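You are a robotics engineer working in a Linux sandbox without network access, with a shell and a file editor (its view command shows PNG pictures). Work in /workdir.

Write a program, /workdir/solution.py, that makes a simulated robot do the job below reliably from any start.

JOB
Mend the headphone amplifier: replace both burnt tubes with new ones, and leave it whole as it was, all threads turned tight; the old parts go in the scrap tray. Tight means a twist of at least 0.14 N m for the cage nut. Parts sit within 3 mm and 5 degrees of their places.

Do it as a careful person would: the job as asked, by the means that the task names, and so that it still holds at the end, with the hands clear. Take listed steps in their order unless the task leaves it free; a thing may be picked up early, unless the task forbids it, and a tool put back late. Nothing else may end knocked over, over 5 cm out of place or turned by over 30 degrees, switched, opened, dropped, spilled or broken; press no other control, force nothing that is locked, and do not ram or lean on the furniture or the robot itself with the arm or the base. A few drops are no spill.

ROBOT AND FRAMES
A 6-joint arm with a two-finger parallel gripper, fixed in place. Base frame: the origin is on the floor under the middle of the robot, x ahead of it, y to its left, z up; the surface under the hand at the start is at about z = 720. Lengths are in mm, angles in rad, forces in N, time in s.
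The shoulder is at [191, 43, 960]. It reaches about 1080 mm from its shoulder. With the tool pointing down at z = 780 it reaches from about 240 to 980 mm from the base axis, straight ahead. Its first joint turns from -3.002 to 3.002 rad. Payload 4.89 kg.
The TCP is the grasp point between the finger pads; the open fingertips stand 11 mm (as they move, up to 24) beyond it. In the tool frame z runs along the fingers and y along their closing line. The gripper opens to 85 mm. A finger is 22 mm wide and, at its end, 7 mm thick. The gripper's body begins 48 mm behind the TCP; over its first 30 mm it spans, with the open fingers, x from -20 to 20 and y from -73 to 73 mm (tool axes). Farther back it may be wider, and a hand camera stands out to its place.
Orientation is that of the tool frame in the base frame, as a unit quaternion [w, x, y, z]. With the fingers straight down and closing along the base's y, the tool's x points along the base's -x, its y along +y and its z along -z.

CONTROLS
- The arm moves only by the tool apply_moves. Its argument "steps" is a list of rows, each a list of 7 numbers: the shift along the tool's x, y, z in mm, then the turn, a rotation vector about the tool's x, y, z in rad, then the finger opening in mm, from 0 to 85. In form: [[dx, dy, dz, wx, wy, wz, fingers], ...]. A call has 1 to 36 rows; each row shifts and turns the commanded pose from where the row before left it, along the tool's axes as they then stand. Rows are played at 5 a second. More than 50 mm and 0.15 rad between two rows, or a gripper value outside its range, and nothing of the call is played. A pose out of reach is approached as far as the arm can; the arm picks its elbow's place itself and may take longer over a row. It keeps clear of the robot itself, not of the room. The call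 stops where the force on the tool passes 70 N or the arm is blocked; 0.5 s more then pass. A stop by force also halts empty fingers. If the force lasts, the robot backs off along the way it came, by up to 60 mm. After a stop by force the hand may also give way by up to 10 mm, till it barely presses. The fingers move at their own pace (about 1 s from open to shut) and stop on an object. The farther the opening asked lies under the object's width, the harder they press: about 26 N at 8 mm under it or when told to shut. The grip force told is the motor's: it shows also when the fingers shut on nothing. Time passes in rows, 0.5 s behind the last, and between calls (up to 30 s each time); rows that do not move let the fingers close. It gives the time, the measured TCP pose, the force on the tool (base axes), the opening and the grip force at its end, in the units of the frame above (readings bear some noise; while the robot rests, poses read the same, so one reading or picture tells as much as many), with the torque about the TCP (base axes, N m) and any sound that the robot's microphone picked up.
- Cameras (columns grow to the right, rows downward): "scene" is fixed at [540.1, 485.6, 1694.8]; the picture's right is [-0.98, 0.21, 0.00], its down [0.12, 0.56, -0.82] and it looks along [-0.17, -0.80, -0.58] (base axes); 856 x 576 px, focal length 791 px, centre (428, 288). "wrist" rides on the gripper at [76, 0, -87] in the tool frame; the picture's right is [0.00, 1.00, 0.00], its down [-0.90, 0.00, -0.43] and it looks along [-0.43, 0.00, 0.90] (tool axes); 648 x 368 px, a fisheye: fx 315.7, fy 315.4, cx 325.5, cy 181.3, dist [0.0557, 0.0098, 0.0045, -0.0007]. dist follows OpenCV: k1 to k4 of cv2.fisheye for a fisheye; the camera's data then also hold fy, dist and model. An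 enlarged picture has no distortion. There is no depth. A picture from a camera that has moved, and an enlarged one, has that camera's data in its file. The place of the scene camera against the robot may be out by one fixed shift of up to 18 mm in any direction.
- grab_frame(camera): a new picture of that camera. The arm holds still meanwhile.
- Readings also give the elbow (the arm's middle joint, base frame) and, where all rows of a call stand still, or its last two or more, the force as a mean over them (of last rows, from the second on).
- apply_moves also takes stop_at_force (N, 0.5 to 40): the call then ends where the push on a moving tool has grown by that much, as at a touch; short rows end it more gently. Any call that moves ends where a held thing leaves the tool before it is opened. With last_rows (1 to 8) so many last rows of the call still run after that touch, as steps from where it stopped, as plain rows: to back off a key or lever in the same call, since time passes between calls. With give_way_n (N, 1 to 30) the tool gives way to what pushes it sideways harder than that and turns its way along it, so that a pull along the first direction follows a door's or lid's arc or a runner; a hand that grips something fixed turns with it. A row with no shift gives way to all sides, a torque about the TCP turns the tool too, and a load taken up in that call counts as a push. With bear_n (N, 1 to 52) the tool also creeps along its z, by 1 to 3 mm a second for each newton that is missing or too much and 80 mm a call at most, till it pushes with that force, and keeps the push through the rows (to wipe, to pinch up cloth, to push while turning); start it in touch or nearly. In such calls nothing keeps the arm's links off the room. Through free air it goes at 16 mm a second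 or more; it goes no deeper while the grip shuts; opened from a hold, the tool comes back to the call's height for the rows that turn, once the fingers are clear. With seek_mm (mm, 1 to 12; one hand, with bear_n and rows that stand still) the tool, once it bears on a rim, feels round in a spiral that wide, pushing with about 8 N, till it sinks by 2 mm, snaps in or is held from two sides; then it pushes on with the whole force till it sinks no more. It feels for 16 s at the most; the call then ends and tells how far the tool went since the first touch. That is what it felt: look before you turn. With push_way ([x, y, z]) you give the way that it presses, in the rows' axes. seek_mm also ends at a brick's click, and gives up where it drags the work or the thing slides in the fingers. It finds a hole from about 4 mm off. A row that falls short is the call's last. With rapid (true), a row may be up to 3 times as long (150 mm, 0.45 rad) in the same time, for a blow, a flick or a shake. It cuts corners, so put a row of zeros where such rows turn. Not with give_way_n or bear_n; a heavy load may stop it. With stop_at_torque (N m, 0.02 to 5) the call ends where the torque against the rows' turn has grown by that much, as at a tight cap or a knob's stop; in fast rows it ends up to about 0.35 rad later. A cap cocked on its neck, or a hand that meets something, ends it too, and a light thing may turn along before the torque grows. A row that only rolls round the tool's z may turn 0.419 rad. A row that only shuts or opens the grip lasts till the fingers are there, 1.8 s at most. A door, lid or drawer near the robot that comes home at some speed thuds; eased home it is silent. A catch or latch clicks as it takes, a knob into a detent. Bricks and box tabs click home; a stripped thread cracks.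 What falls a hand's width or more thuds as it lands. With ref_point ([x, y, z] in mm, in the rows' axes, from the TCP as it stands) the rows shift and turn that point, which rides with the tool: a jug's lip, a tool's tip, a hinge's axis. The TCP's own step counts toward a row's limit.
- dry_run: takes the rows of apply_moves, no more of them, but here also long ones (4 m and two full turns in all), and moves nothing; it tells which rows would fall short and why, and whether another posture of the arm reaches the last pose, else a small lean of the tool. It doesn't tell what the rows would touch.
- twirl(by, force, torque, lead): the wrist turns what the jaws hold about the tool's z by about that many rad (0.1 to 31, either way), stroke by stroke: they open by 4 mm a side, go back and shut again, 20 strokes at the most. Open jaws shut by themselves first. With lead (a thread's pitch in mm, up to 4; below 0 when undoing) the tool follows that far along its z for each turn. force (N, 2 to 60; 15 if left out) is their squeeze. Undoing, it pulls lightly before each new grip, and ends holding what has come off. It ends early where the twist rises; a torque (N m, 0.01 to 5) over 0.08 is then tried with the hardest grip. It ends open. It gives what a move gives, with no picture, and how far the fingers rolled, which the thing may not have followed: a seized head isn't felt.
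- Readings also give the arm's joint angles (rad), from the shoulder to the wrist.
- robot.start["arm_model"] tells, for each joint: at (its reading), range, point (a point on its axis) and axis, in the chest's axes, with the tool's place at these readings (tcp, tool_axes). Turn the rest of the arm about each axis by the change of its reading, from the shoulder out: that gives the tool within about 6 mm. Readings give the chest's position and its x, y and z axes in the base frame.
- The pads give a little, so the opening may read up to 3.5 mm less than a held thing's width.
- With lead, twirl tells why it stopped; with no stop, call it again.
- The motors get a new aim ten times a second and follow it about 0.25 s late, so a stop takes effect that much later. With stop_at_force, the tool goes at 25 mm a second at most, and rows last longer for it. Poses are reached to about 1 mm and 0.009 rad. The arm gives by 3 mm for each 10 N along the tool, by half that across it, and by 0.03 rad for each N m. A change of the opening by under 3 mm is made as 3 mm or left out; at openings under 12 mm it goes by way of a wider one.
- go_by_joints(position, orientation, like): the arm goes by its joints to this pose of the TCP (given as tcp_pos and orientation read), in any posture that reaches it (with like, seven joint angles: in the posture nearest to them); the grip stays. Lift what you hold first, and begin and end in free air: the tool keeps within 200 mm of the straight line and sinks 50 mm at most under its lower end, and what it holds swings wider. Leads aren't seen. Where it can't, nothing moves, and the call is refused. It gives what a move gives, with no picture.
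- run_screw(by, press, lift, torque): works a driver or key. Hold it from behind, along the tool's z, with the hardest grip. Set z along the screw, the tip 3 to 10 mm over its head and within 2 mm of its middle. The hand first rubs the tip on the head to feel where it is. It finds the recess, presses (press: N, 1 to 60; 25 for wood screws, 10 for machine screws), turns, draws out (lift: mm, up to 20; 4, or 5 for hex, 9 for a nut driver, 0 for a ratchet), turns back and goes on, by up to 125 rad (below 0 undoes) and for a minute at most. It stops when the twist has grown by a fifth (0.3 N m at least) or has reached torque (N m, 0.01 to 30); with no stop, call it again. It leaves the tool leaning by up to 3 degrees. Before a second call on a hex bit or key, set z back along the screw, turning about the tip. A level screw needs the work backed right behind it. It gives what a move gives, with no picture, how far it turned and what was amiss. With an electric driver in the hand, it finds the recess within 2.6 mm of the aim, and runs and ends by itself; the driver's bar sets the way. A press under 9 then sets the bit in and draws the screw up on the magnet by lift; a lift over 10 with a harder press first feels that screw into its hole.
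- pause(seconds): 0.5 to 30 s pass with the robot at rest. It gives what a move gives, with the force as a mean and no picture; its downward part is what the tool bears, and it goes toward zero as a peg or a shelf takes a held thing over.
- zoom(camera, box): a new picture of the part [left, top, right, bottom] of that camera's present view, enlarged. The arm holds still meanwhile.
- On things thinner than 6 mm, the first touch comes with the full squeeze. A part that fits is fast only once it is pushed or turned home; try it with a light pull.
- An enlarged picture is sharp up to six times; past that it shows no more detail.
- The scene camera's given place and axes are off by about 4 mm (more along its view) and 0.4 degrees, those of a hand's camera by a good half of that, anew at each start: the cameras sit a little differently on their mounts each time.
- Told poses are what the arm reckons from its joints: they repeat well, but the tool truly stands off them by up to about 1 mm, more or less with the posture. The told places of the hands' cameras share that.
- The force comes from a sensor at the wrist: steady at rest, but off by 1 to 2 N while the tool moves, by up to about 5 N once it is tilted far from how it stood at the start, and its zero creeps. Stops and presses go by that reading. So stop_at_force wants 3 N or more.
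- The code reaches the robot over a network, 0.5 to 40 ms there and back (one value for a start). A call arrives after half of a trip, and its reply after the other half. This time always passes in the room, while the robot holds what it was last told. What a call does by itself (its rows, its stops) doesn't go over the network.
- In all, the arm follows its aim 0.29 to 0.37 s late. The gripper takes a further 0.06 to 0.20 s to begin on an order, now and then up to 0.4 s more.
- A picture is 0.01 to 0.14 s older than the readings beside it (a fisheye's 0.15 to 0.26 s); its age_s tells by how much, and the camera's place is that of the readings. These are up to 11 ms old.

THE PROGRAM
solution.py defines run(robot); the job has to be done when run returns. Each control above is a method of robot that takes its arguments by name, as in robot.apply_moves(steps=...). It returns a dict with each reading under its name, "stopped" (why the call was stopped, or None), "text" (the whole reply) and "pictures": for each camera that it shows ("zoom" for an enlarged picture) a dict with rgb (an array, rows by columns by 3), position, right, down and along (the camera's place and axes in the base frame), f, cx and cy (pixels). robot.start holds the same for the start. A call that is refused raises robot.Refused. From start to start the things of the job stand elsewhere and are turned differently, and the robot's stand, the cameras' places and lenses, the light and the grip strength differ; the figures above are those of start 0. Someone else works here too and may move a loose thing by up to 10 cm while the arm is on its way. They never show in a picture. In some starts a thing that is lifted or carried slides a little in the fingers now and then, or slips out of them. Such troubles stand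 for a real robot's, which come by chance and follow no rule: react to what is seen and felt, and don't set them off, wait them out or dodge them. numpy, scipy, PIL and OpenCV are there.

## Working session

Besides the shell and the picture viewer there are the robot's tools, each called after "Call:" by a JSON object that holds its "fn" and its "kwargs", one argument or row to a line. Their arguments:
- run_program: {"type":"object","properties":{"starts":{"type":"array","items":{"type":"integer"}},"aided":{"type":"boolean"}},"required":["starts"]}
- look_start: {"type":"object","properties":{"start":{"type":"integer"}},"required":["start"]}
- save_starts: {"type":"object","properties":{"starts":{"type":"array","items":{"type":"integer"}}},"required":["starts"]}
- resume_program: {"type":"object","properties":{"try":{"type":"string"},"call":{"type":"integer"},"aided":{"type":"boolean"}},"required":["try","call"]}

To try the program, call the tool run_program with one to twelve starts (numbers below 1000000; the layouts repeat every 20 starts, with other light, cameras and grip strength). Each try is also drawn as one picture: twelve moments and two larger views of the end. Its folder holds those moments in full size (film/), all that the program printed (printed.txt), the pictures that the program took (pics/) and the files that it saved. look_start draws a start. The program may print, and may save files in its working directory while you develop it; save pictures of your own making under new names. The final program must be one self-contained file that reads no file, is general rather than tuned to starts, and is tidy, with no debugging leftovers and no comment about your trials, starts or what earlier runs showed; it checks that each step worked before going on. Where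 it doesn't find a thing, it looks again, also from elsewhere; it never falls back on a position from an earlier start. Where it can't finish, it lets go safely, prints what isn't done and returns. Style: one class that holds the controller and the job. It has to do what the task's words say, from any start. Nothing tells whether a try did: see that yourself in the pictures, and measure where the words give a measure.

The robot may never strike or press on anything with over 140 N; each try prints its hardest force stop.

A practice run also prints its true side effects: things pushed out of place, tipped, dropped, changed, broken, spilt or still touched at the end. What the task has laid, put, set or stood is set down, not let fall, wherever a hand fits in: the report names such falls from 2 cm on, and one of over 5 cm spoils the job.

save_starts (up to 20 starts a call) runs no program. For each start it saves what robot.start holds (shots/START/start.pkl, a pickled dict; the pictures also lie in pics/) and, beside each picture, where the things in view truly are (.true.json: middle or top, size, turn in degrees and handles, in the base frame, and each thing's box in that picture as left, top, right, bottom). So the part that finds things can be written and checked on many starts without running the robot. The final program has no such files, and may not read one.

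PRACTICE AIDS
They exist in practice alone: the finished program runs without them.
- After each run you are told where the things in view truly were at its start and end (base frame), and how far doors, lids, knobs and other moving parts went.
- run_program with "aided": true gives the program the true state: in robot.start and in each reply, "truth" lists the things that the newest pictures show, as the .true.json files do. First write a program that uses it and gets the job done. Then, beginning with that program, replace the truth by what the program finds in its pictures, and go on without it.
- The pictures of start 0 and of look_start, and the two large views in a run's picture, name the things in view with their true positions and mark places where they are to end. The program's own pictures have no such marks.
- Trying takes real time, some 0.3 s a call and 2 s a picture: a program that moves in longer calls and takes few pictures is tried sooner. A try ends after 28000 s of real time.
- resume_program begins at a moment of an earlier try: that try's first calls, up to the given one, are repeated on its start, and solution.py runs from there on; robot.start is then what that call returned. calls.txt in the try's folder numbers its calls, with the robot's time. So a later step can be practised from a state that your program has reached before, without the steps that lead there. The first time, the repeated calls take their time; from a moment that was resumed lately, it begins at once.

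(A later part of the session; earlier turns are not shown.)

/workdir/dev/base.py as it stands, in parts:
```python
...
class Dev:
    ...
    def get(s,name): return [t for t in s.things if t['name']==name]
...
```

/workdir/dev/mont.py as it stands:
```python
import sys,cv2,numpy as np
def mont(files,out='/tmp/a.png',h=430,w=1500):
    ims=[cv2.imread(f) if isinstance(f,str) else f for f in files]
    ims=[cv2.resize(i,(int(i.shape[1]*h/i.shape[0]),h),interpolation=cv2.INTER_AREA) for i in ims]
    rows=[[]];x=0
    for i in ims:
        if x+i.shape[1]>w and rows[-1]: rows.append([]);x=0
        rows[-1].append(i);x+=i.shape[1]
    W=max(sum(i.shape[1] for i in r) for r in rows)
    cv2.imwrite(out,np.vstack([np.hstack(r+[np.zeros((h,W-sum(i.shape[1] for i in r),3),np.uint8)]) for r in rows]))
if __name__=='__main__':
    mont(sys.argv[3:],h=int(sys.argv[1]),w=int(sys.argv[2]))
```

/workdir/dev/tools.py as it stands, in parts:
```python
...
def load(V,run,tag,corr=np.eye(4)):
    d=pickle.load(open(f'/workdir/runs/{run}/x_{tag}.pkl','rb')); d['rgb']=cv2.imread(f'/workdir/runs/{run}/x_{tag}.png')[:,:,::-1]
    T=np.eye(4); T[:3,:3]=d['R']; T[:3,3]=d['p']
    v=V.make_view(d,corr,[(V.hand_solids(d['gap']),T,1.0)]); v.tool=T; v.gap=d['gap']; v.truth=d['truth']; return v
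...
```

```bash
cd /workdir; cat dev/base.py dev/d2.py dev/e5.py; cat dev/tools.py; cat /tmp/t1.py
```

```text
import numpy as np, pickle, cv2
from scipy.spatial.transform import Rotation as Rot
def Rz(a): return Rot.from_rotvec([0,0,a]).as_matrix()
DOWN=np.diag([-1.,1.,-1.])
def wrap(a): return (a+np.pi)%(2*np.pi)-np.pi
LOG=open('log.txt','w')
def log(*a): print(*a,file=LOG,flush=True)
def tip(g): return 11+np.sqrt(57.06**2-(37.5-(85-g)/2)**2)-43
class Dev:
    def __init__(s,robot):
        s.robot=robot; s.n=0; s.truth={}; s.grip=85.; s.take(robot.start); s.grip=min(85.,s.gap); s.log=[]
    def take(s,r):
        s.last=r
        if 'tcp_pos' in r:
            s.p=np.array(r['tcp_pos'],float); q=r['orientation']; s.R=Rot.from_quat([q[1],q[2],q[3],q[0]]).as_matrix()
            s.gap=r['finger_gap']; s.q=r['joint angles']; s.F=np.array(r['force']); s.T=np.array(r['torque'])
        if 'truth' in r: s.things=r['truth']
        return r
    def call(s,name,show=True,**k):
        r=s.take(getattr(s.robot,name)(**k)); s.n+=1
        if show and 'tcp_pos' in r:
            extra={a:b for a,b in r.items() if a not in('text','pictures','truth','tcp_pos','orientation','force','torque','finger_gap','gripper_force','joint angles','elbow','chest position','chest axes','time_s','stopped',"joints allow a turn about the tool's z of")}
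            log(s.n,name,'t',r['time_s'],'p',r['tcp_pos'],'yaw %.1f'%np.degrees(s.yaw()),'F',r['force'],'T',r['torque'],'gap',r['finger_gap'],r['gripper_force'],'j7',s.q[6],'|',(r['stopped'] or '')[:110],extra or '')
        return r
    def tr(s,*names):
        for t in s.things:
            if any(n in t['name'] for n in names): log('   T',t['name'],t.get('centre'),t['yaw'],t.get('tilt'),t.get('foot_top_z'))
    def yaw(s):
        M=s.R@DOWN; return np.arctan2(M[1,0],M[0,0])
    def get(s,name): return [t for t in s.things if t['name']==name]
    def rows(s,p,yaw=None,step=45.,R=None,grip=None,turn=0.14):
        if grip is not None: s.grip=grip
        p=np.array(p,float)
        y0=s.yaw()
        if yaw is None: yaw=y0
        az0=np.arctan2(s.p[1],s.p[0]-60); az1=np.arctan2(p[1],p[0]-60)
        dy=(az1+wrap(yaw-az1))-(az0+wrap(y0-az0))
        tilt0=Rot.from_matrix((Rz(y0)@DOWN).T@s.R).as_rotvec()
        tilt1=np.zeros(3) if R is None else np.array(R,float)
        n=int(max(1,np.ceil(np.linalg.norm(p-s.p)/step),np.ceil((abs(dy)+np.linalg.norm(tilt1-tilt0))/turn)))
        out=[];pp,RR=s.p,s.R
        for i in range(1,n+1):
            f=i/n; pn=s.p+(p-s.p)*f; Rn=Rz(y0+dy*f)@DOWN@Rot.from_rotvec(tilt0+(tilt1-tilt0)*f).as_matrix()
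            out.append([*map(float,RR.T@(pn-pp)),*map(float,Rot.from_matrix(RR.T@Rn).as_rotvec()),float(s.grip)]); pp,RR=pn,Rn
        return out
    def go(s,p,yaw=None,step=45.,R=None,grip=None,**k):
        rows=s.rows(p,yaw,step,R,grip)
        while rows:
            r=s.call('apply_moves',steps=rows[:36],**k); rows=rows[36:]
            if r['stopped']: break
        return r
    def jaws(s,g,n=1):
        s.grip=g; return s.call('apply_moves',steps=[[0,0,0,0,0,0,float(g)]]*n)
    def snap(s,tag,box=None,cam='wrist'):
        r=s.call('zoom',camera=cam,box=[float(b) for b in box]) if box is not None else s.call('grab_frame',camera=cam)
        pic=r['pictures']['zoom' if box is not None else cam]
        d=dict(pic); d.update(p=s.p,R=s.R,gap=s.gap,truth=r.get('truth'),box=box)
        cv2.imwrite(f'x_{tag}.png',pic['rgb'][:,:,::-1]); d.pop('rgb'); pickle.dump(d,open(f'x_{tag}.pkl','wb'))
        return pic
    def pix(s,P):
        c=s.p+s.R@[76,0,-87]; v=s.R.T@(np.array(P)-c)
        x,y,z=v[1],v@[-0.9027,0,-0.4305],v@[-0.4305,0,0.9027]
        r=np.hypot(x,y); th=np.arctan2(r,z); td=th*(1+0.0557*th**2+0.0098*th**4)
        return np.array([325.5+315.7*td*x/max(r,1e-9),181.3+315.4*td*y/max(r,1e-9)])
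    def zoomat(s,tag,P,half=54):
        u=s.pix(P); u=np.clip(u,[half,half],[648-half,368-half])
        return s.snap(tag,[u[0]-half,u[1]-half,u[0]+half,u[1]+half])
    def zscene(s,tag,P,half=72):
        c=s.robot.start['pictures'].get('scene') or s.scene
        v=np.array(P)-c['position']; u=c['cx']+c['f']*(v@c['right'])/(v@c['along']); w=c['cy']+c['f']*(v@c['down'])/(v@c['along'])
        return s.snap(tag,[max(0,u-half),max(0,w-half*.67),min(856,u+half),min(576,w+half*.67)],'scene')
class D2(Dev):
    def __init__(s,robot):
        super().__init__(robot); s.off=np.zeros(3)
    def fine(s,p,yaw=None,n=3,tol=.45):
        for i in range(n):
            if np.linalg.norm((s.p-p)[:2])<tol and abs(s.p[2]-p[2])<1: break
            s.go(p,yaw)
    def dz(s,d,step=45.,show=True,**k):
        n=int(np.ceil(abs(d)/step)); return s.call('apply_moves',show=show,steps=[[0,0,-d/n,0,0,0,float(s.grip)]]*n,**k)
    def roll(s,a,lead=0,g=None,rate=.419):
        n=int(np.ceil(abs(a)/rate)); g=s.grip if g is None else g
        return [[0,0,float(lead*a/n/2/np.pi),0,0,float(a/n),float(g)]]*n
class D2(Dev):
    def __init__(s,robot):
        super().__init__(robot); s.off=np.zeros(3)
    def fine(s,p,yaw=None,n=3,tol=.45):
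        for i in range(n):
            if np.linalg.norm((s.p-p)[:2])<tol and abs(s.p[2]-p[2])<1: break
            s.go(p,yaw)
    def dz(s,d,step=45.,show=True,**k):
        n=int(np.ceil(abs(d)/step)); return s.call('apply_moves',show=show,steps=[[0,0,-d/n,0,0,0,float(s.grip)]]*n,**k)
    def roll(s,a,lead=0,g=None,rate=.419):
        n=int(np.ceil(abs(a)/rate)); g=s.grip if g is None else g
        return [[0,0,float(lead*a/n/2/np.pi),0,0,float(a/n),float(g)]]*n
def run(robot):
    d=D2(robot); seed=int(abs(robot.start['pictures']['wrist']['rgb'].sum()))%100000; rng=np.random.default_rng(seed)
    cage=np.array([646.4,39.4]); ay=np.radians(-74.4)
    A=lambda x,y,z: np.array([cage[0],cage[1],0])+Rz(ay)@[x,y,z]
    Z=np.array([0,0,1.]); still=lambda g,n=1:[[0,0,0,0,0,0,float(g)]]*n
    def tol(name,home,above,depth,force=6,eps=(3,2,1.4,.8)):
        yaw=d.yaw()
        for e in eps:
            a=rng.uniform(0,6.3); P=home+[e*np.cos(a),e*np.sin(a),above]
            d.go(P,yaw); p0=d.p.copy()
            r=d.dz(-(above-depth),step=2,show=False,stop_at_force=force)
            log('TOL',name,'off',np.round(d.R.T@(p0-home),1)[:2],'|%.1f|'%np.linalg.norm((p0-home)[:2]),'end',np.round(d.R.T@(d.p-home),1),'F',r['force'],'T',r['torque'],bool(r['stopped']),r.get('heard'))
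            d.dz(home[2]+above-d.p[2],step=10,show=False)
    def park(P,h,g):
        d.go([P[0],P[1],d.p[2]]); d.go([P[0],P[1],h+6]); d.dz(-14,step=2,stop_at_force=4); q=(d.p.copy(),d.yaw()); d.jaws(g); d.dz(60); return q
    def fetch(q,g,tag,h=60):
        d.go([*q[0][:2],d.p[2]],q[1],grip=g); d.go(q[0]+h*Z); d.zoomat(tag,q[0]+[0,0,-15],110); d.go(q[0]+15*Z); d.fine(q[0]+15*Z); d.dz(q[0][2]+.5-d.p[2],step=10); e=d.R.T@(q[0]-d.p); d.jaws(0); return e
    spots=dict(n0=A(130,-100,0),n1=A(60,-90,0),c0=A(-10,-90,0),c1=A(-80,-90,0),cage=A(330,-110,0),ret=A(-230,-100,0))
    spots['cage']=np.array([505.,-215.,0]); spots['n0']=A(50,-90,0); spots['n1']=A(0,-90,0); spots['c0']=A(-50,-90,0); spots['c1']=A(-100,-90,0)
    home={}; parked={}
    d.go(A(99,0,960),ay+np.pi/2,grip=32)
    for k,sx in enumerate((1,-1)):
        d.go(A(99*sx,0,960),ay+np.pi/2,grip=32); d.go(A(99*sx,0,925)); d.fine(A(99*sx,0,925)); d.dz(903.5-d.p[2],step=10,stop_at_force=6)
        for i in range(10):
            back=2.93-d.q[6]
            r=d.call('apply_moves',steps=still(30)+d.roll(back,g=30)+still(30,2)+still(0)+d.roll(-5.86,1.,0)+[[0,0,-1.5,0,0,0,0]]+still(0,2))
            d.tr('nut')
            if i>3 and r['mean force'][2]>-1.5: break
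            d.grip=0; d.dz(-1.5,show=False)
        d.grip=0; home[f'n{k}']=(d.p-1.5*Z,d.yaw())
        d.dz(22,step=5,stop_at_force=8); d.zoomat(f'nutin{k}',d.p+[0,0,-28],60); d.tr('nut')
        if k==0: tol('nut',home['n0'][0],8,-5,4)
        d.go([*d.p[:2],940]); d.go([*spots[f'n{k}'][:2],940],ay+np.pi/2); parked[f'n{k}']=park(spots[f'n{k}'],748,36); d.go([*d.p[:2],950])
    d.go(A(0,0,960),ay,grip=36); d.zoomat('cagetop',A(0,0,877),150); d.go(A(0,0,925)); d.fine(A(0,0,925)); d.dz(903-d.p[2],step=10,stop_at_force=6); d.jaws(0); home['cage']=(d.p.copy(),d.yaw())
    d.dz(20,step=4,stop_at_force=15); d.snap('cagein'); d.snap('cageinz',[200,0,450,250]); d.snap('cageinz2',[290,300,360,368])
    tol('cage',home['cage'][0],16,-2)
    d.dz(1040-d.p[2],step=10,stop_at_force=15); d.snap('cagehigh'); d.go([*spots['cage'][:2],1040],np.radians(-90)); parked['cage']=park(spots['cage'],857,36); d.dz(60); d.tr('cage')
    d.go(A(0,0,1000),ay+np.pi/2,grip=85); d.snap('open',[150,30,500,230])
    for k,sx in enumerate((1,-1)):
        d.go(A(70*sx,0,925),ay,grip=30); d.zoomat(f'capon{k}',A(70*sx,0,865),70); d.go(A(70*sx,0,900)); d.fine(A(70*sx,0,900)); d.dz(879-d.p[2],step=10,stop_at_force=6); d.jaws(0); home[f'c{k}']=(d.p.copy(),d.yaw())
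        d.dz(32,step=4,stop_at_force=30); d.zoomat(f'capin{k}',d.p+[0,0,-28],60)
        if k==0: tol('cap',home['c0'][0],16,3,4)
        d.go([*d.p[:2],930]); d.go([*spots[f'c{k}'][:2],930],ay+np.pi/2); parked[f'c{k}']=park(spots[f'c{k}'],746,30); d.go([*d.p[:2],930])
    d.go(A(0,0,940),ay,grip=50); d.snap('reton',[200,0,450,300]); d.go(A(0,0,890)); d.fine(A(0,0,890)); d.dz(865-d.p[2],step=10,stop_at_force=6); d.jaws(0); home['ret']=(d.p.copy(),d.yaw())
    d.dz(28,step=4,stop_at_force=15); d.snap('retin'); d.snap('retinz',[200,0,450,250])
    tol('ret',home['ret'][0],23,-1)
    d.go([*d.p[:2],930]); parked['ret']=park(spots['ret'],744,50); d.go([*d.p[:2],950])
    for k,sx in enumerate((1,-1)):
        d.go(A(32*sx,0,950),ay,grip=48); d.go(A(32*sx,0,900)); d.zoomat(f'burnton{k}',A(32*sx,0,820),100); d.fine(A(32*sx,0,900)); d.dz(830-d.p[2],step=20,stop_at_force=6); d.jaws(0); home[f't{k}']=(d.p.copy(),d.yaw())
        d.dz(35,step=4,stop_at_force=30); d.zoomat(f'burntin{k}',d.p+[0,0,-25],110)
        if k==0: tol('tube',home['t0'][0],16,3,4,eps=(4,3,2,1.4,.8))
        d.go([*d.p[:2],970]); P=np.array([768.,290,0])+Rz(np.radians(-86))@[0,35*sx,0]
        d.go([*P[:2],970],np.radians(4)); park(P,788,48); d.dz(60); d.zoomat(f'tray{k}',P+[0,0,740],110); d.tr('burnt'); d.go([*d.p[:2],970])
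    d.go(A(0,0,1000),ay+np.pi/2,grip=85); d.snap('empty',[150,30,500,230])
    for k,P in enumerate((np.array([740.,-256,0]),np.array([806.,-258,0]))):
        d.go(P+[0,0,950],np.radians(-2),grip=48); d.go(P+[0,0,870]); d.zoomat(f'newon{k}',P+[0,0,780],100); d.fine(P+[0,0,870]); d.dz(793-d.p[2],step=20,stop_at_force=6); d.jaws(0)
        d.dz(35,step=5,stop_at_force=30); d.zoomat(f'newin{k}',d.p+[0,0,-25],110); d.go([*d.p[:2],970])
        H=A(32*(1,-1)[k],0,830); d.go([*H[:2],970],ay); d.go(H+35*Z); d.zoomat(f'newin2{k}',d.p+[0,0,-35],110); d.go(H+15*Z); d.fine(H+15*Z)
        d.dz(-18,step=2,stop_at_force=4); d.tr('new')
        if d.p[2]>836: d.call('apply_moves',steps=still(0,2),bear_n=20,seek_mm=4); log(d.last['text'])
        for i in range(10):
            r=d.dz(-1)
            if r['force'][2]>22: break
        d.dz(4); d.tr('new'); d.jaws(48); d.dz(60);d.zoomat(f'newseat{k}',H,110); d.dz(60); d.tr('new')
    e=fetch(parked['ret'],50,'retpark',110); d.dz(930-d.p[2]); H=home['ret'][0]; d.go([*H[:2],930],home['ret'][1]); H=H-d.R@(e*[1,0,0]); d.go(H+25*Z); d.fine(H+25*Z); d.dz(-32,step=2,stop_at_force=6); d.tr('ret'); d.jaws(50); d.dz(70); d.tr('ret')
    for k in (0,1):
        e=fetch(parked[f'c{k}'],30,f'cappark{k}'); d.dz(930-d.p[2]); H=home[f'c{k}'][0]; d.go([*H[:2],930],ay); H=H-d.R@(e*[1,0,0]); d.go(H+17*Z); d.fine(H+17*Z); d.dz(-20,step=2,stop_at_force=4)
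        if d.p[2]>H[2]+7: d.call('apply_moves',steps=still(0,2),bear_n=15,seek_mm=3); log(d.last['text'])
        for i in range(10):
            r=d.dz(-1)
            if r['force'][2]>18: break
        d.dz(4); d.jaws(30); d.dz(60); d.tr('cap')
    d.dz(960-d.p[2]); e=fetch(parked['cage'],36,'cagepark',100); d.dz(1040-d.p[2]); H=home['cage'][0]; d.go([*H[:2],1040],home['cage'][1]); H=H-d.R@(e*[1,0,0]); d.go(H+18*Z,step=10,stop_at_force=8); d.fine(H+18*Z); d.dz(-24,step=2,stop_at_force=7); d.tr('cage'); d.jaws(36); d.dz(60); d.tr('cage')
    for k,sx in enumerate((1,-1)):
        e=fetch(parked[f'n{k}'],36,f'nutpark{k}'); d.dz(940-d.p[2]); d.go(A(99*sx,0,940),ay+np.pi/2); d.call('apply_moves',steps=d.roll(-2.93-d.q[6])); H=A(99*sx,0,922)-d.R@(e*[1,0,0]); d.go(H); d.fine(H)
        d.dz(-20,step=2,stop_at_force=4); d.tr('nut')
        r=d.call('apply_moves',steps=d.roll(5.86,1.,0,rate=.3)+still(0,2),bear_n=4); d.tr('nut')
        r=d.call('apply_moves',steps=[[0,0,-2.5,0,0,0,0]]+still(0,2)); d.dz(-1.5)
        for i in range(4):
            r=d.call('apply_moves',steps=still(30)+d.roll(-2.93-d.q[6],g=30)+still(30,2)+still(0)+d.roll(5.86,1.,0)+still(0,2)); d.tr('nut')
        if k==0:
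            done=False
            for i in range(3):
                d.call('apply_moves',steps=still(30)+d.roll(-2.93-d.q[6],g=30)+still(30,2)+still(0))
                r=d.call('apply_moves',steps=d.roll(5.76,1.,0,rate=.16),stop_at_torque=.06); d.tr('nut')
                if r['stopped']: break
            for i in range(12):
                if d.q[6]>2.9: d.call('apply_moves',steps=still(30)+d.roll(-2,g=30)+still(30,2)+still(0))
                r=d.call('apply_moves',steps=d.roll(.08,1.,0)+still(0,2))
                if abs(r['torque'][2])>.4 or r.get('heard'): break
        else:
            r=d.call('twirl',by=15,force=15,torque=.22,lead=1.); log(r['text'])
        d.jaws(36); d.dz(50); d.tr('nut'); d.zoomat(f'nutdone{k}',A(99*sx,0,890),70)
    d.dz(100)
import pickle,cv2,numpy as np,sys
sys.path.insert(0,'/workdir/dev')
from mont import mont
np.set_printoptions(precision=2,suppress=True,linewidth=170)
def load(V,run,tag,corr=np.eye(4)):
    d=pickle.load(open(f'/workdir/runs/{run}/x_{tag}.pkl','rb')); d['rgb']=cv2.imread(f'/workdir/runs/{run}/x_{tag}.png')[:,:,::-1]
    T=np.eye(4); T[:3,:3]=d['R']; T[:3,3]=d['p']
    v=V.make_view(d,corr,[(V.hand_solids(d['gap']),T,1.0)]); v.tool=T; v.gap=d['gap']; v.truth=d['truth']; return v
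def draw(V,v,items,k=1):
    im=cv2.resize(np.ascontiguousarray(v.rgb[:,:,::-1]).astype(np.uint8),None,fx=k,fy=k,interpolation=cv2.INTER_CUBIC)
    for form,place in items:
        p,px,n,sc=V.visible_edges(v,form,place)
        if len(p)==0: continue
        off,w=V.edge_offsets(v,px,n,np.maximum(.45*sc,1.65))
        for q,o,ww,s in zip(px,off,w,sc):
            cv2.circle(im,tuple(np.round(((q+.5)*k-.5)*8).astype(int)),10,(0,255,0) if ww>.5 and abs(o)<.65*max(.45*s,1.65) else (0,0,255),-1,cv2.LINE_AA,3)
    return im
def ortho(V,v,place,z,x0,x1,y0,y1,k=5,gridstep=10,gain=1):
    xs,ys=np.meshgrid(np.arange(x0,x1,1/k),np.arange(y1,y0,-1/k))
    im=V.sample(v.rgb,V.project(v,V.apply(place,np.dstack([xs,ys,0*xs+z]))))[:,:,::-1]
    im=np.ascontiguousarray(np.clip(im*gain,0,255).astype(np.uint8))
    for x in range(int(np.ceil(x0/gridstep))*gridstep,x1,gridstep):
        for y in range(int(np.ceil(y0/gridstep))*gridstep,y1,gridstep):
            cv2.circle(im,(int((x-x0)*k),int((y1-y)*k)),3 if x%50==0 and y%50==0 else 1,(0,255,255) if x or y else (0,0,255),-1)
    return im
def tpose(V,v,name,i=0):
    t=[t for t in v.truth if t['name']==name and 'centre' in t][i]
    return V.level(t['centre'][0],t['centre'][1],t['foot_top_z'][0],np.radians(t['yaw']))
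import sys; sys.path.insert(0,'/workdir/dev')
from tools import *; import vis as V
from vis import *
form=shape([frame(114,34,110)]+[ring(r,125,x) for x in(-99,99) for r in (10.6,3.2)],[rod(10.6,110,125,x) for x in(-99,99)]+[box(22,7,110,132)])
for s in (0,2,3,4,7,11):
    vs=[load(V,f'006_start{s}',t) for t in('c1','c2','c3','n1','n2')]
    P=tpose(V,vs[0],'tube cage')
    P1=scan_edges(vs[0],form,P,grid(1.5,8,8,0,0,0,.03),1.5)
    P2,q,M=fit_edges(vs,form,P1,[5,5,.3,.002,.002,.03],[3,3,3,.005,.005,.005],reaches=(6,5,4,3,2,1.5,1,.8,.6,.45,.45))
    print(s,(inverse(P)@P2)[:3,3],np.degrees(turn_of(inverse(P)@P2)),q,M[:3,3],np.degrees(turn_of(M)), (inverse(vs[0].tool)@vs[0].camera@M)[:3,3])
    for v in vs: v.camera=v.camera@M
    if s==7:
        a=ortho(V,vs[0],P2,110,-120,120,-40,40,k=6,gain=2); b=ortho(V,vs[0],P2,132,-120,120,-20,20,k=6,gain=1.5)
        c=ortho(V,vs[0],P2,0,-140,140,-50,130,k=5.143)[:260]
        cv2.imwrite('/tmp/a.png',np.vstack([a,b]))
```

```bash
cd /workdir; cat dev/mont.py; cat dev/e6.py; python3 -c "
import pickle,json
d=pickle.load(open('runs/007_start19/x_open.pkl','rb'))
for t in d['truth']: print(t)
"; ls runs/006_start7 runs/008_start1
```

```text
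import sys,cv2,numpy as np
def mont(files,out='/tmp/a.png',h=430,w=1500):
    ims=[cv2.imread(f) if isinstance(f,str) else f for f in files]
    ims=[cv2.resize(i,(int(i.shape[1]*h/i.shape[0]),h),interpolation=cv2.INTER_AREA) for i in ims]
    rows=[[]];x=0
    for i in ims:
        if x+i.shape[1]>w and rows[-1]: rows.append([]);x=0
        rows[-1].append(i);x+=i.shape[1]
    W=max(sum(i.shape[1] for i in r) for r in rows)
    cv2.imwrite(out,np.vstack([np.hstack(r+[np.zeros((h,W-sum(i.shape[1] for i in r),3),np.uint8)]) for r in rows]))
if __name__=='__main__':
    mont(sys.argv[3:],h=int(sys.argv[1]),w=int(sys.argv[2]))
def run(robot):
    d=D2(robot)
    seen={}
    def watch(tag):
        for t in d.things:
            if t['name'] in('headphone amplifier','tube stand','scrap tray','amplifier leaflet') and 'centre' in t:
                o=seen.get(t['name'])
                if o is not None and np.linalg.norm(np.array(o)-t['centre'])>2: log('MOVED',tag,t['name'],o,t['centre'],t['yaw'],d.last.get('time_s'))
                seen[t['name']]=t['centre']
    watch('start')
    cage=np.array(d.get('tube cage')[0]['centre']); az=np.arctan2(cage[1],cage[0])
    d.go(Rz(az)@[600,0,1230],az,step=50); d.snap('over'); watch('over')
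    d.go([cage[0],cage[1],960]); d.snap('amp'); watch('amp')
    d.go([cage[0],cage[1],1000]); 
    for rep in range(4):
        ts=sorted([t for t in d.get('new tube') if t['tilt']<5 and t['centre'][2]>760],key=lambda t:np.hypot(*t['centre'][:2]))
        if not ts: break
        t=ts[0]; P=np.array([*t['centre'][:2],0]); a=np.arctan2(P[1],P[0])
        if np.hypot(P[0]-60,P[1])>900: break
        d.go([*(P[:2]*.95),max(d.p[2],900)],a,grip=48); d.go(P+[0,0,870]); d.snap(f'h{rep}'); watch('hover')
        t=min(d.get('new tube'),key=lambda t:np.linalg.norm(np.array(t['centre'])-P)); P=np.array([*t['centre'][:2],0]); d.go(P+[0,0,870]); d.fine(P+[0,0,870],n=1)
        d.dz(793-d.p[2],step=20,stop_at_force=6); d.jaws(0); p0=d.p.copy(); lost=False
        def rel(tag):
            t=min(d.get('new tube'),key=lambda t:np.linalg.norm(np.array(t['centre'])-d.p+[0,0,23])); log('REL',rep,tag,d.last['time_s'],np.round(d.R.T@(t['centre']-d.p),0),t['tilt'],d.gap,d.last['stopped'],d.last.get('heard')); watch(tag)
        rel('grip')
        for k,Q in enumerate((P+[0,0,815],P+[0,0,870],P*.85+[0,0,870],P*.75+[0,0,870],P*.75+[0,0,810],P*.85+[0,0,870],P+[0,0,870],P+[0,0,815])):
            r=d.go(Q); rel(k)
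            if r['stopped'] or d.gap<20: lost=True; log(r['text']); break
        if lost:
            d.call('pause',seconds=2); d.snap(f'lost{rep}'); d.tr('new'); d.jaws(48); d.dz(900-d.p[2]); d.snap(f'lostb{rep}'); continue
        d.snap(f'in{rep}',[215,130,435,350])
        d.fine(p0+[0,0,15],n=2); d.dz(-18,step=3,stop_at_force=4); d.jaws(48); d.dz(870-d.p[2]); d.tr('new')
    tr=[t for t in d.things if t['name']=='scrap tray']
    d.go([d.p[0]*.8,d.p[1]*.8,1050]);d.go(Rz(az)@[600,0,1230],az,step=50); d.snap('over2'); watch('over2')
{'name': 'headphone amplifier', 'centre': [679.0, 49.0, 802.0], 'size': [264.0, 164.0, 164.0], 'yaw': -75.0, 'tilt': 0, 'foot_top_z': [720.0, 884.0]}
{'name': 'tube retainer', 'centre': [646.0, 40.0, 848.0], 'size': [164.0, 34.0, 8.0], 'yaw': -75.0, 'tilt': 0, 'foot_top_z': [844.0, 852.0]}
{'name': 'tube cage', 'centre': [506.0, -215.0, 786.0], 'size': [228.0, 68.0, 132.0], 'yaw': -90.0, 'tilt': 0, 'foot_top_z': [720.0, 852.0]}
{'name': 'new tube', 'centre': [740.0, -256.0, 770.0], 'size': [32.0, 32.0, 80.0], 'yaw': -92.0, 'tilt': 0, 'foot_top_z': [730.0, 810.0]}
{'name': 'new tube', 'centre': [806.0, -258.0, 770.0], 'size': [32.0, 32.0, 80.0], 'yaw': -92.0, 'tilt': 0, 'foot_top_z': [730.0, 810.0]}
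{'name': 'retainer cap', 'centre': [627.0, 107.0, 860.0], 'size': [16.0, 16.0, 15.0], 'yaw': -75.0, 'tilt': 0, 'foot_top_z': [853.0, 868.0]}
{'name': 'retainer cap', 'centre': [665.0, -28.0, 860.0], 'size': [16.0, 16.0, 15.0], 'yaw': -75.0, 'tilt': 0, 'foot_top_z': [853.0, 868.0]}
{'name': 'cage nut', 'centre': [561.0, 15.0, 727.0], 'size': [22.0, 22.0, 15.0], 'yaw': -31.0, 'tilt': 0, 'foot_top_z': [720.0, 735.0]}
{'name': 'cage nut', 'centre': [574.0, -34.0, 727.0], 'size': [22.0, 22.0, 15.0], 'yaw': -7.0, 'tilt': 0, 'foot_top_z': [720.0, 735.0]}
{'name': 'burnt tube', 'centre': [637.0, 70.0, 807.0], 'size': [32.0, 32.0, 80.0], 'yaw': -75.0, 'tilt': 0, 'foot_top_z': [767.0, 847.0]}
{'name': 'burnt tube', 'centre': [654.0, 9.0, 807.0], 'size': [32.0, 32.0, 80.0], 'yaw': -75.0, 'tilt': 0, 'foot_top_z': [767.0, 847.0]}
{'name': 'scrap tray', 'top': [768.0, 290.0, 724.0], 'size': [100.0, 160.0], 'yaw': -86.0}
{'name': 'scrap tray', 'centre': [768.0, 290.0, 734.0], 'size': [110.0, 170.0, 28.0], 'yaw': -86.0, 'tilt': 0, 'foot_top_z': [720.0, 748.0]}
{'name': 'amplifier leaflet', 'centre': [994.0, -1.0, 853.0], 'size': [420.0, 193.0, 265.0], 'yaw': -92.0, 'tilt': 0, 'foot_top_z': [720.0, 985.0]}
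{'name': 'tube stand', 'centre': [773.0, -257.0, 730.0], 'size': [48.0, 120.0, 20.0], 'yaw': -92.0, 'tilt': 0, 'foot_top_z': [720.0, 740.0]}
runs/006_start7:
calls.txt
film
film.png
log.txt
pics
printed.txt
solution.py
x_arc0.pkl
x_arc0.png
x_arc1.pkl
x_arc1.png
x_arc2.pkl
x_arc2.png
x_c1.pkl
x_c1.png
x_c2.pkl
x_c2.png
x_c3.pkl
x_c3.png
x_n1.pkl
x_n1.png
x_n2.pkl
x_n2.png
x_over.pkl
x_over.png
x_st.pkl
x_st.png
x_stz.pkl
x_stz.png
x_stz2.pkl
x_stz2.png

runs/008_start1:
calls.txt
film
film.png
log.txt
pics
printed.txt
solution.py
x_amp.pkl
x_amp.png
x_h0.pkl
x_h0.png
x_h1.pkl
x_h1.png
x_lost0.pkl
x_lost0.png
x_lost1.pkl
x_lost1.png
x_lostb0.pkl
x_lostb0.png
x_lostb1.pkl
x_lostb1.png
x_over.pkl
x_over.png
x_over2.pkl
x_over2.png
```

View /workdir/start0/pics/000_scene.png

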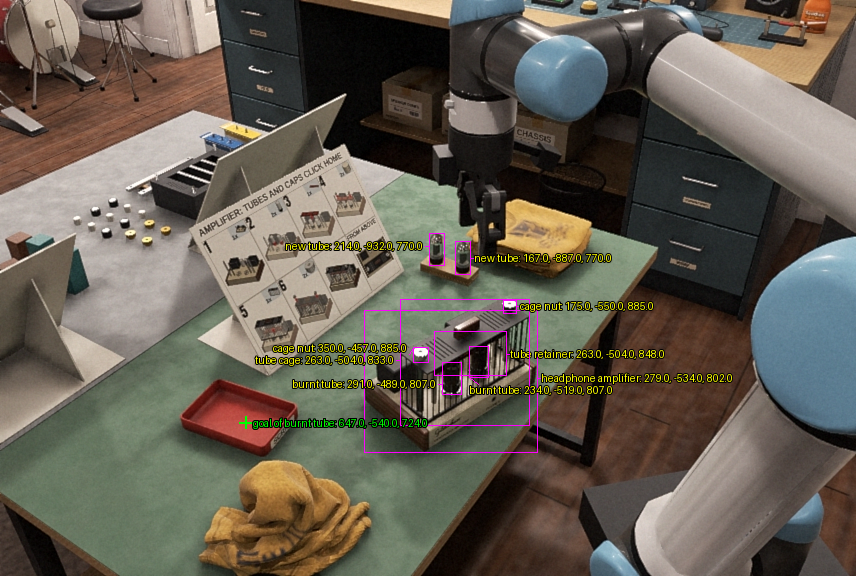

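```bash
cd /workdir; python3 dev/mont.py 300 1600 runs/006_start{0,2,3,4,7,11}/x_over.png runs/008_start{1,5,6,8,9,10}/x_over.png; python3 - <<'E'
import json,glob,numpy as np
for s in range(20):
    f=sorted(glob.glob(f'/workdir/shots/{s}/pics/*scene*.true.json'))[0]
    T=json.load(open(f))
    T=T if isinstance(T,list) else T.get('things',T)
    out=[]
    for t in T:
        if t['name'] in('tube cage','scrap tray','tube stand','amplifier leaflet') and 'centre' in t: out.append(f"{t['name'].split()[-1]} {t['centre'][0]:.0f},{t['centre'][1]:.0f},{t['yaw']:.0f}")
    import pickle
    st=pickle.load(open(f'/workdir/shots/{s}/start.pkl','rb'))
    print(s,out,st['tcp_pos'])
E
```

```text
0 ['cage 263,-504,-152'] [306.0, -323.4, 1177.2]
1 ['cage 373,398,-37'] [325.4, 460.5, 1089.2]
2 ['cage 622,535,-73'] [354.0, 288.6, 1153.0]
3 ['cage 289,-507,-129'] [329.4, -411.2, 1112.6]
4 ['cage 309,431,-49'] [-47.8, 531.6, 1112.9]
5 ['cage 467,-537,-101'] [217.8, -571.6, 1124.7]
6 ['cage 585,59,-125'] [564.7, -130.9, 1164.5]
7 ['cage 544,223,-91', 'tray 376,572,-67'] [357.1, 410.3, 1070.6]
8 ['cage 612,-103,-87'] [400.5, -224.2, 1129.7]
9 ['cage 640,255,-27'] [243.6, 364.9, 1123.3]
10 ['cage 486,573,-41'] [-8.4, 559.8, 1141.8]
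11 ['cage 803,-73,-126'] [628.9, 2.6, 1137.3]
12 ['cage 430,358,-47'] [270.5, 497.0, 1169.6]
13 ['cage 452,-375,-168'] [86.0, -553.9, 1117.3]
14 ['cage 477,464,-74'] [420.3, 345.9, 1160.9]
15 ['cage 439,526,-22'] [378.5, 210.0, 1094.0]
16 ['cage 749,16,-127'] [395.7, 276.6, 1143.3]
17 ['cage 373,514,-36', 'stand 770,412,-35'] [537.0, 291.4, 1076.2]
18 ['cage 551,-343,164'] [281.2, -360.0, 1068.9]
19 ['cage 646,39,-74'] [444.9, 149.8, 1131.8]
```

View /tmp/a.png

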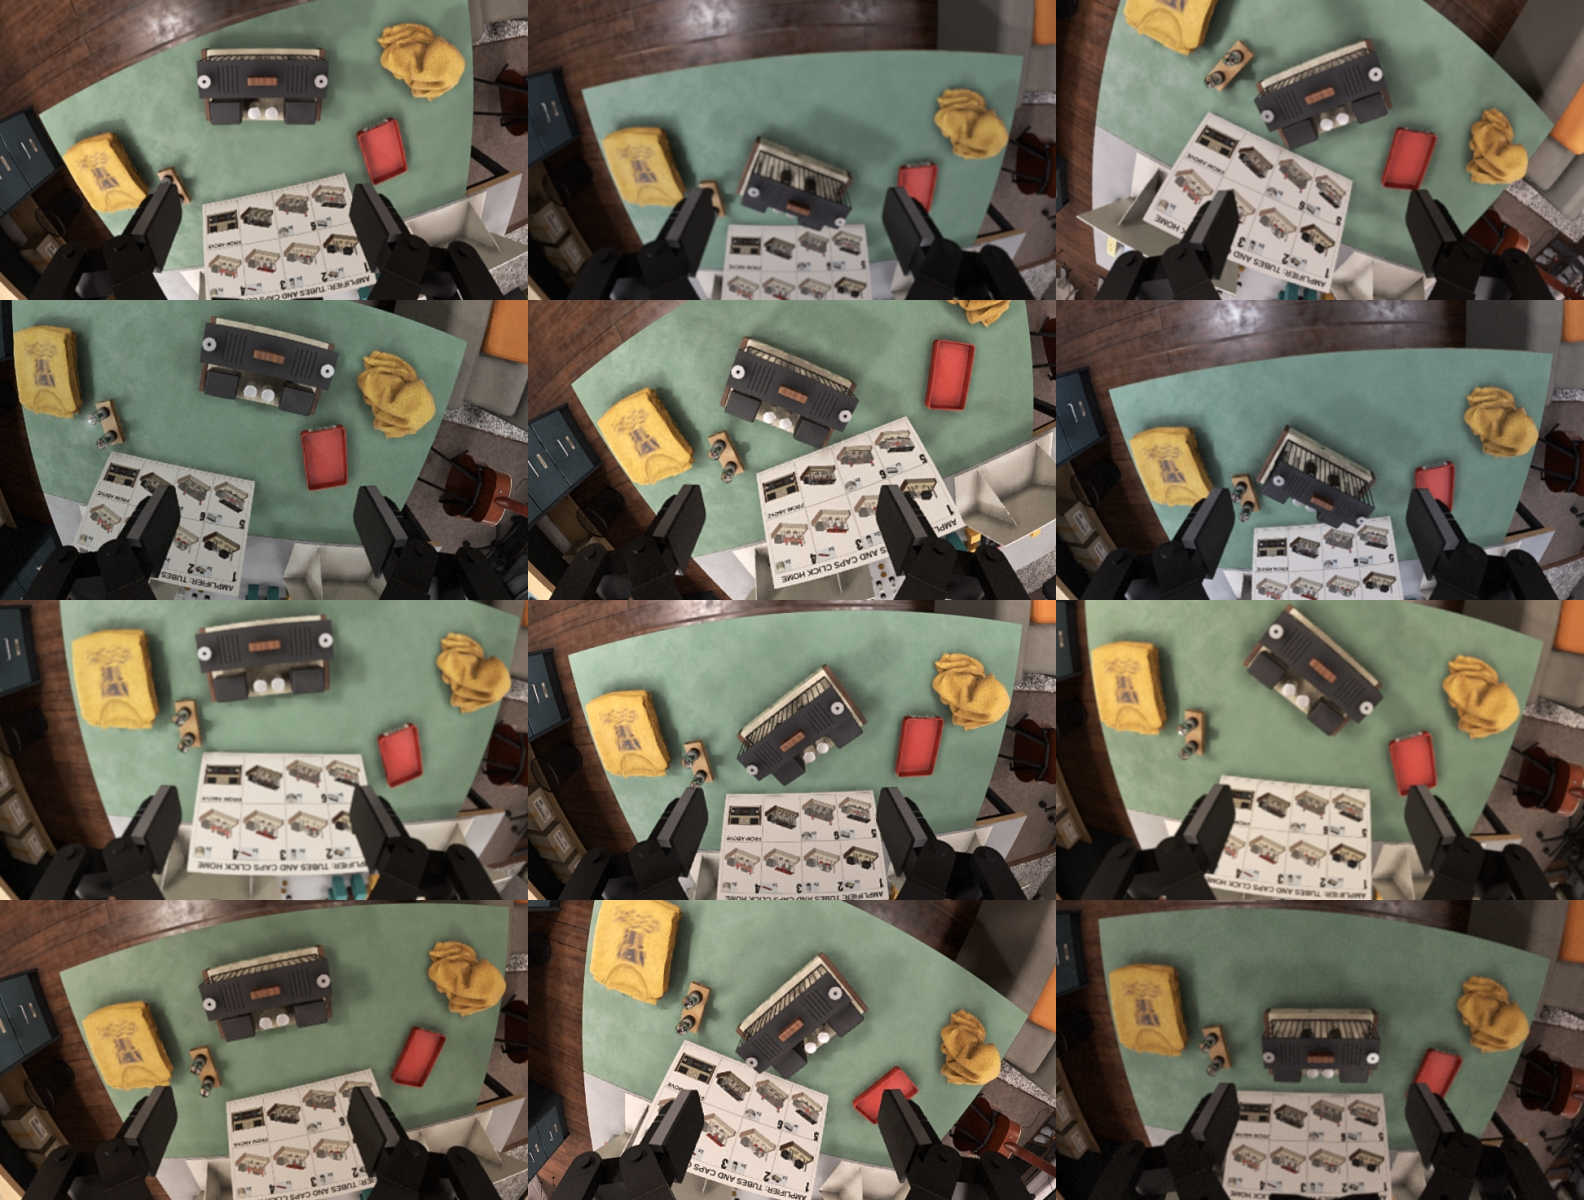

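```bash
cd /workdir; R=runs/007_start39; python3 dev/mont.py 390 1600 $R/x_{nutin0,cagetop,cagein,cagehigh,open,capon0,capin0,reton,retin,burnton0,burntin0,tray1,empty}.png
```

```text
(no output)
```

View /tmp/a.png

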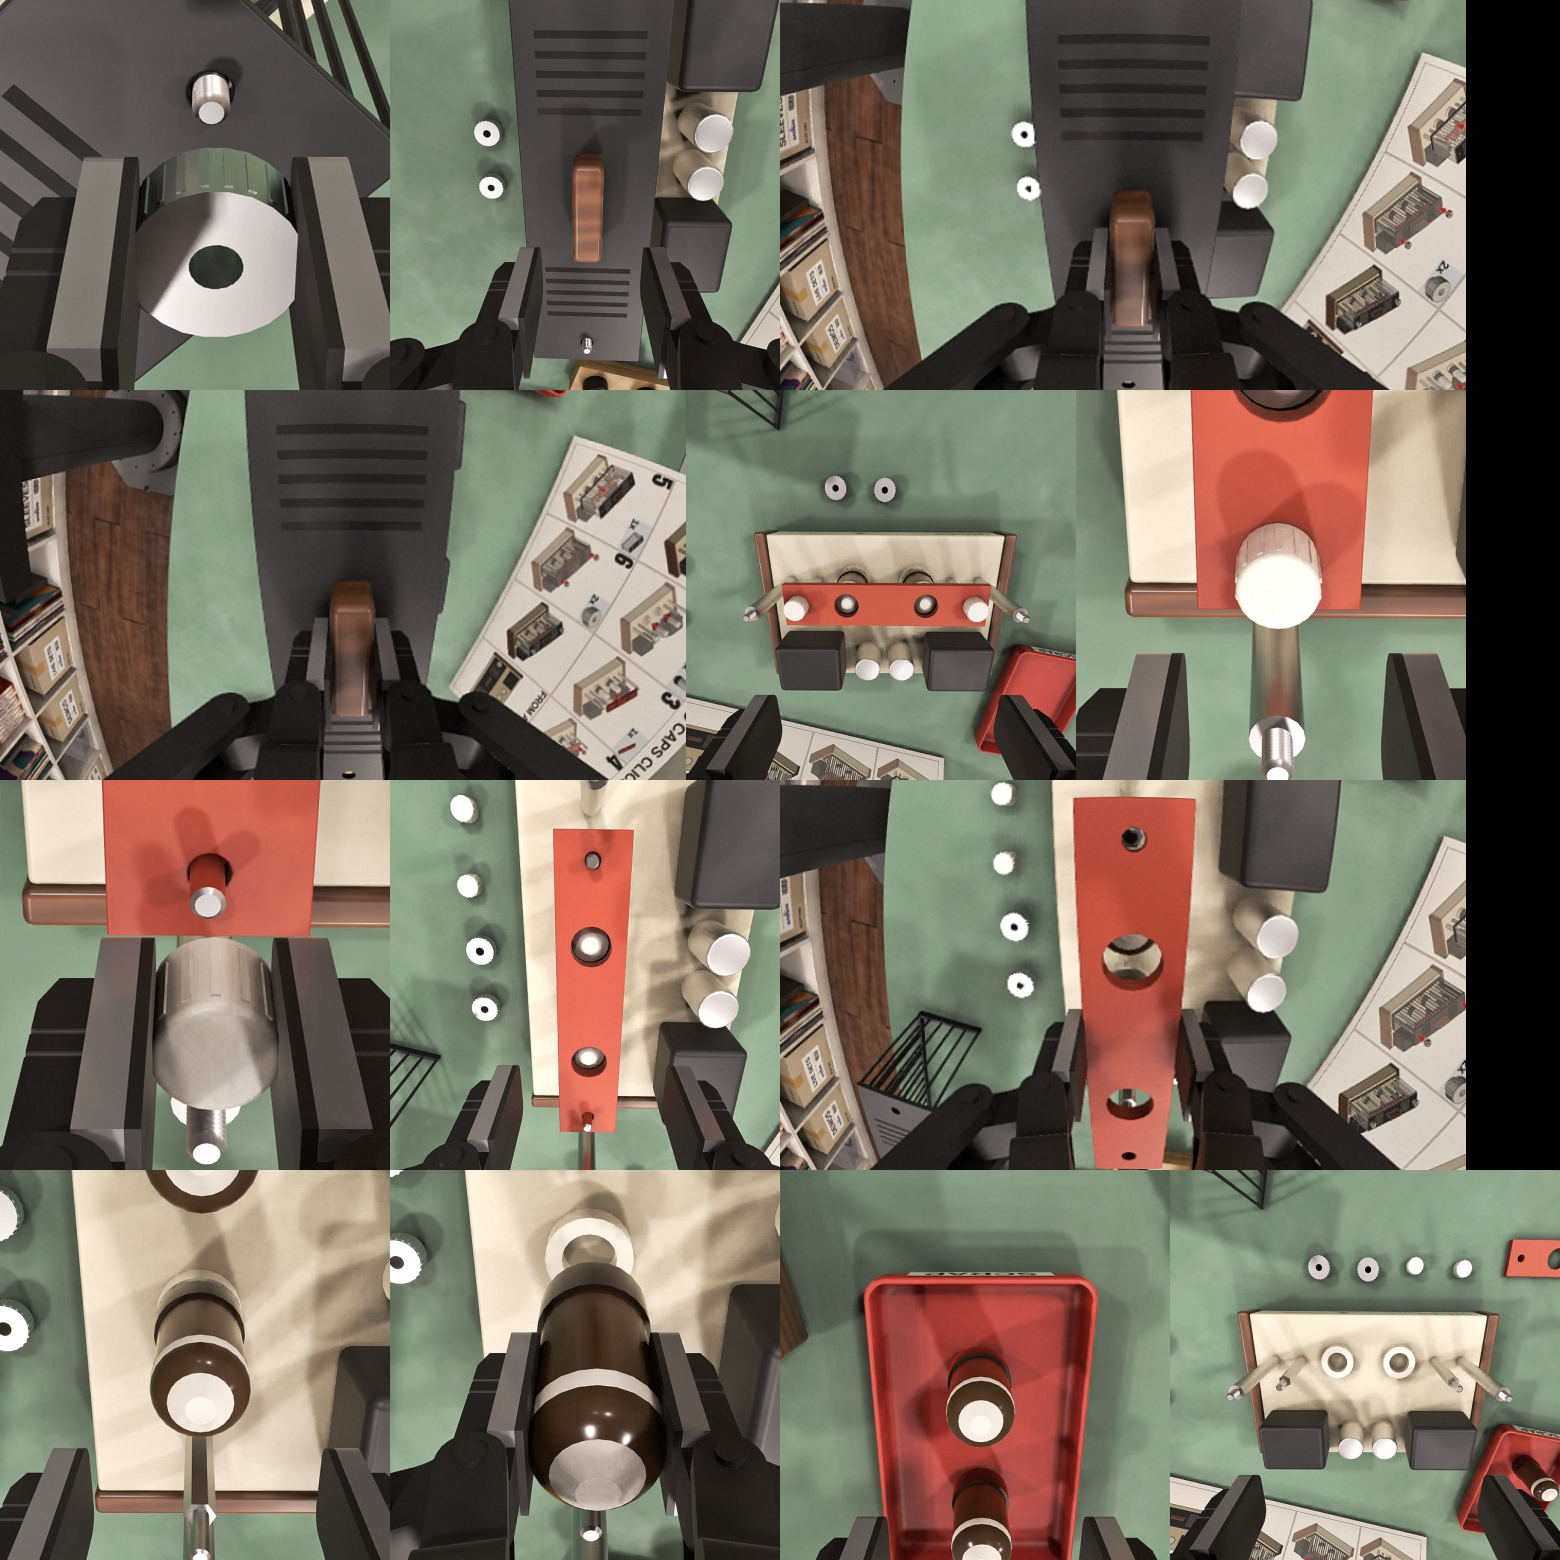

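```bash
cd /workdir; R=runs/007_start59; python3 dev/mont.py 390 1600 $R/x_{newon0,newin0,newin20,newseat0,retpark,cappark0,cagepark,nutpark0,nutdone0}.png runs/006_start3/x_{st,stz,c1,n1}.png runs/008_start1/x_lost0.png
```

```text
(no output)
```

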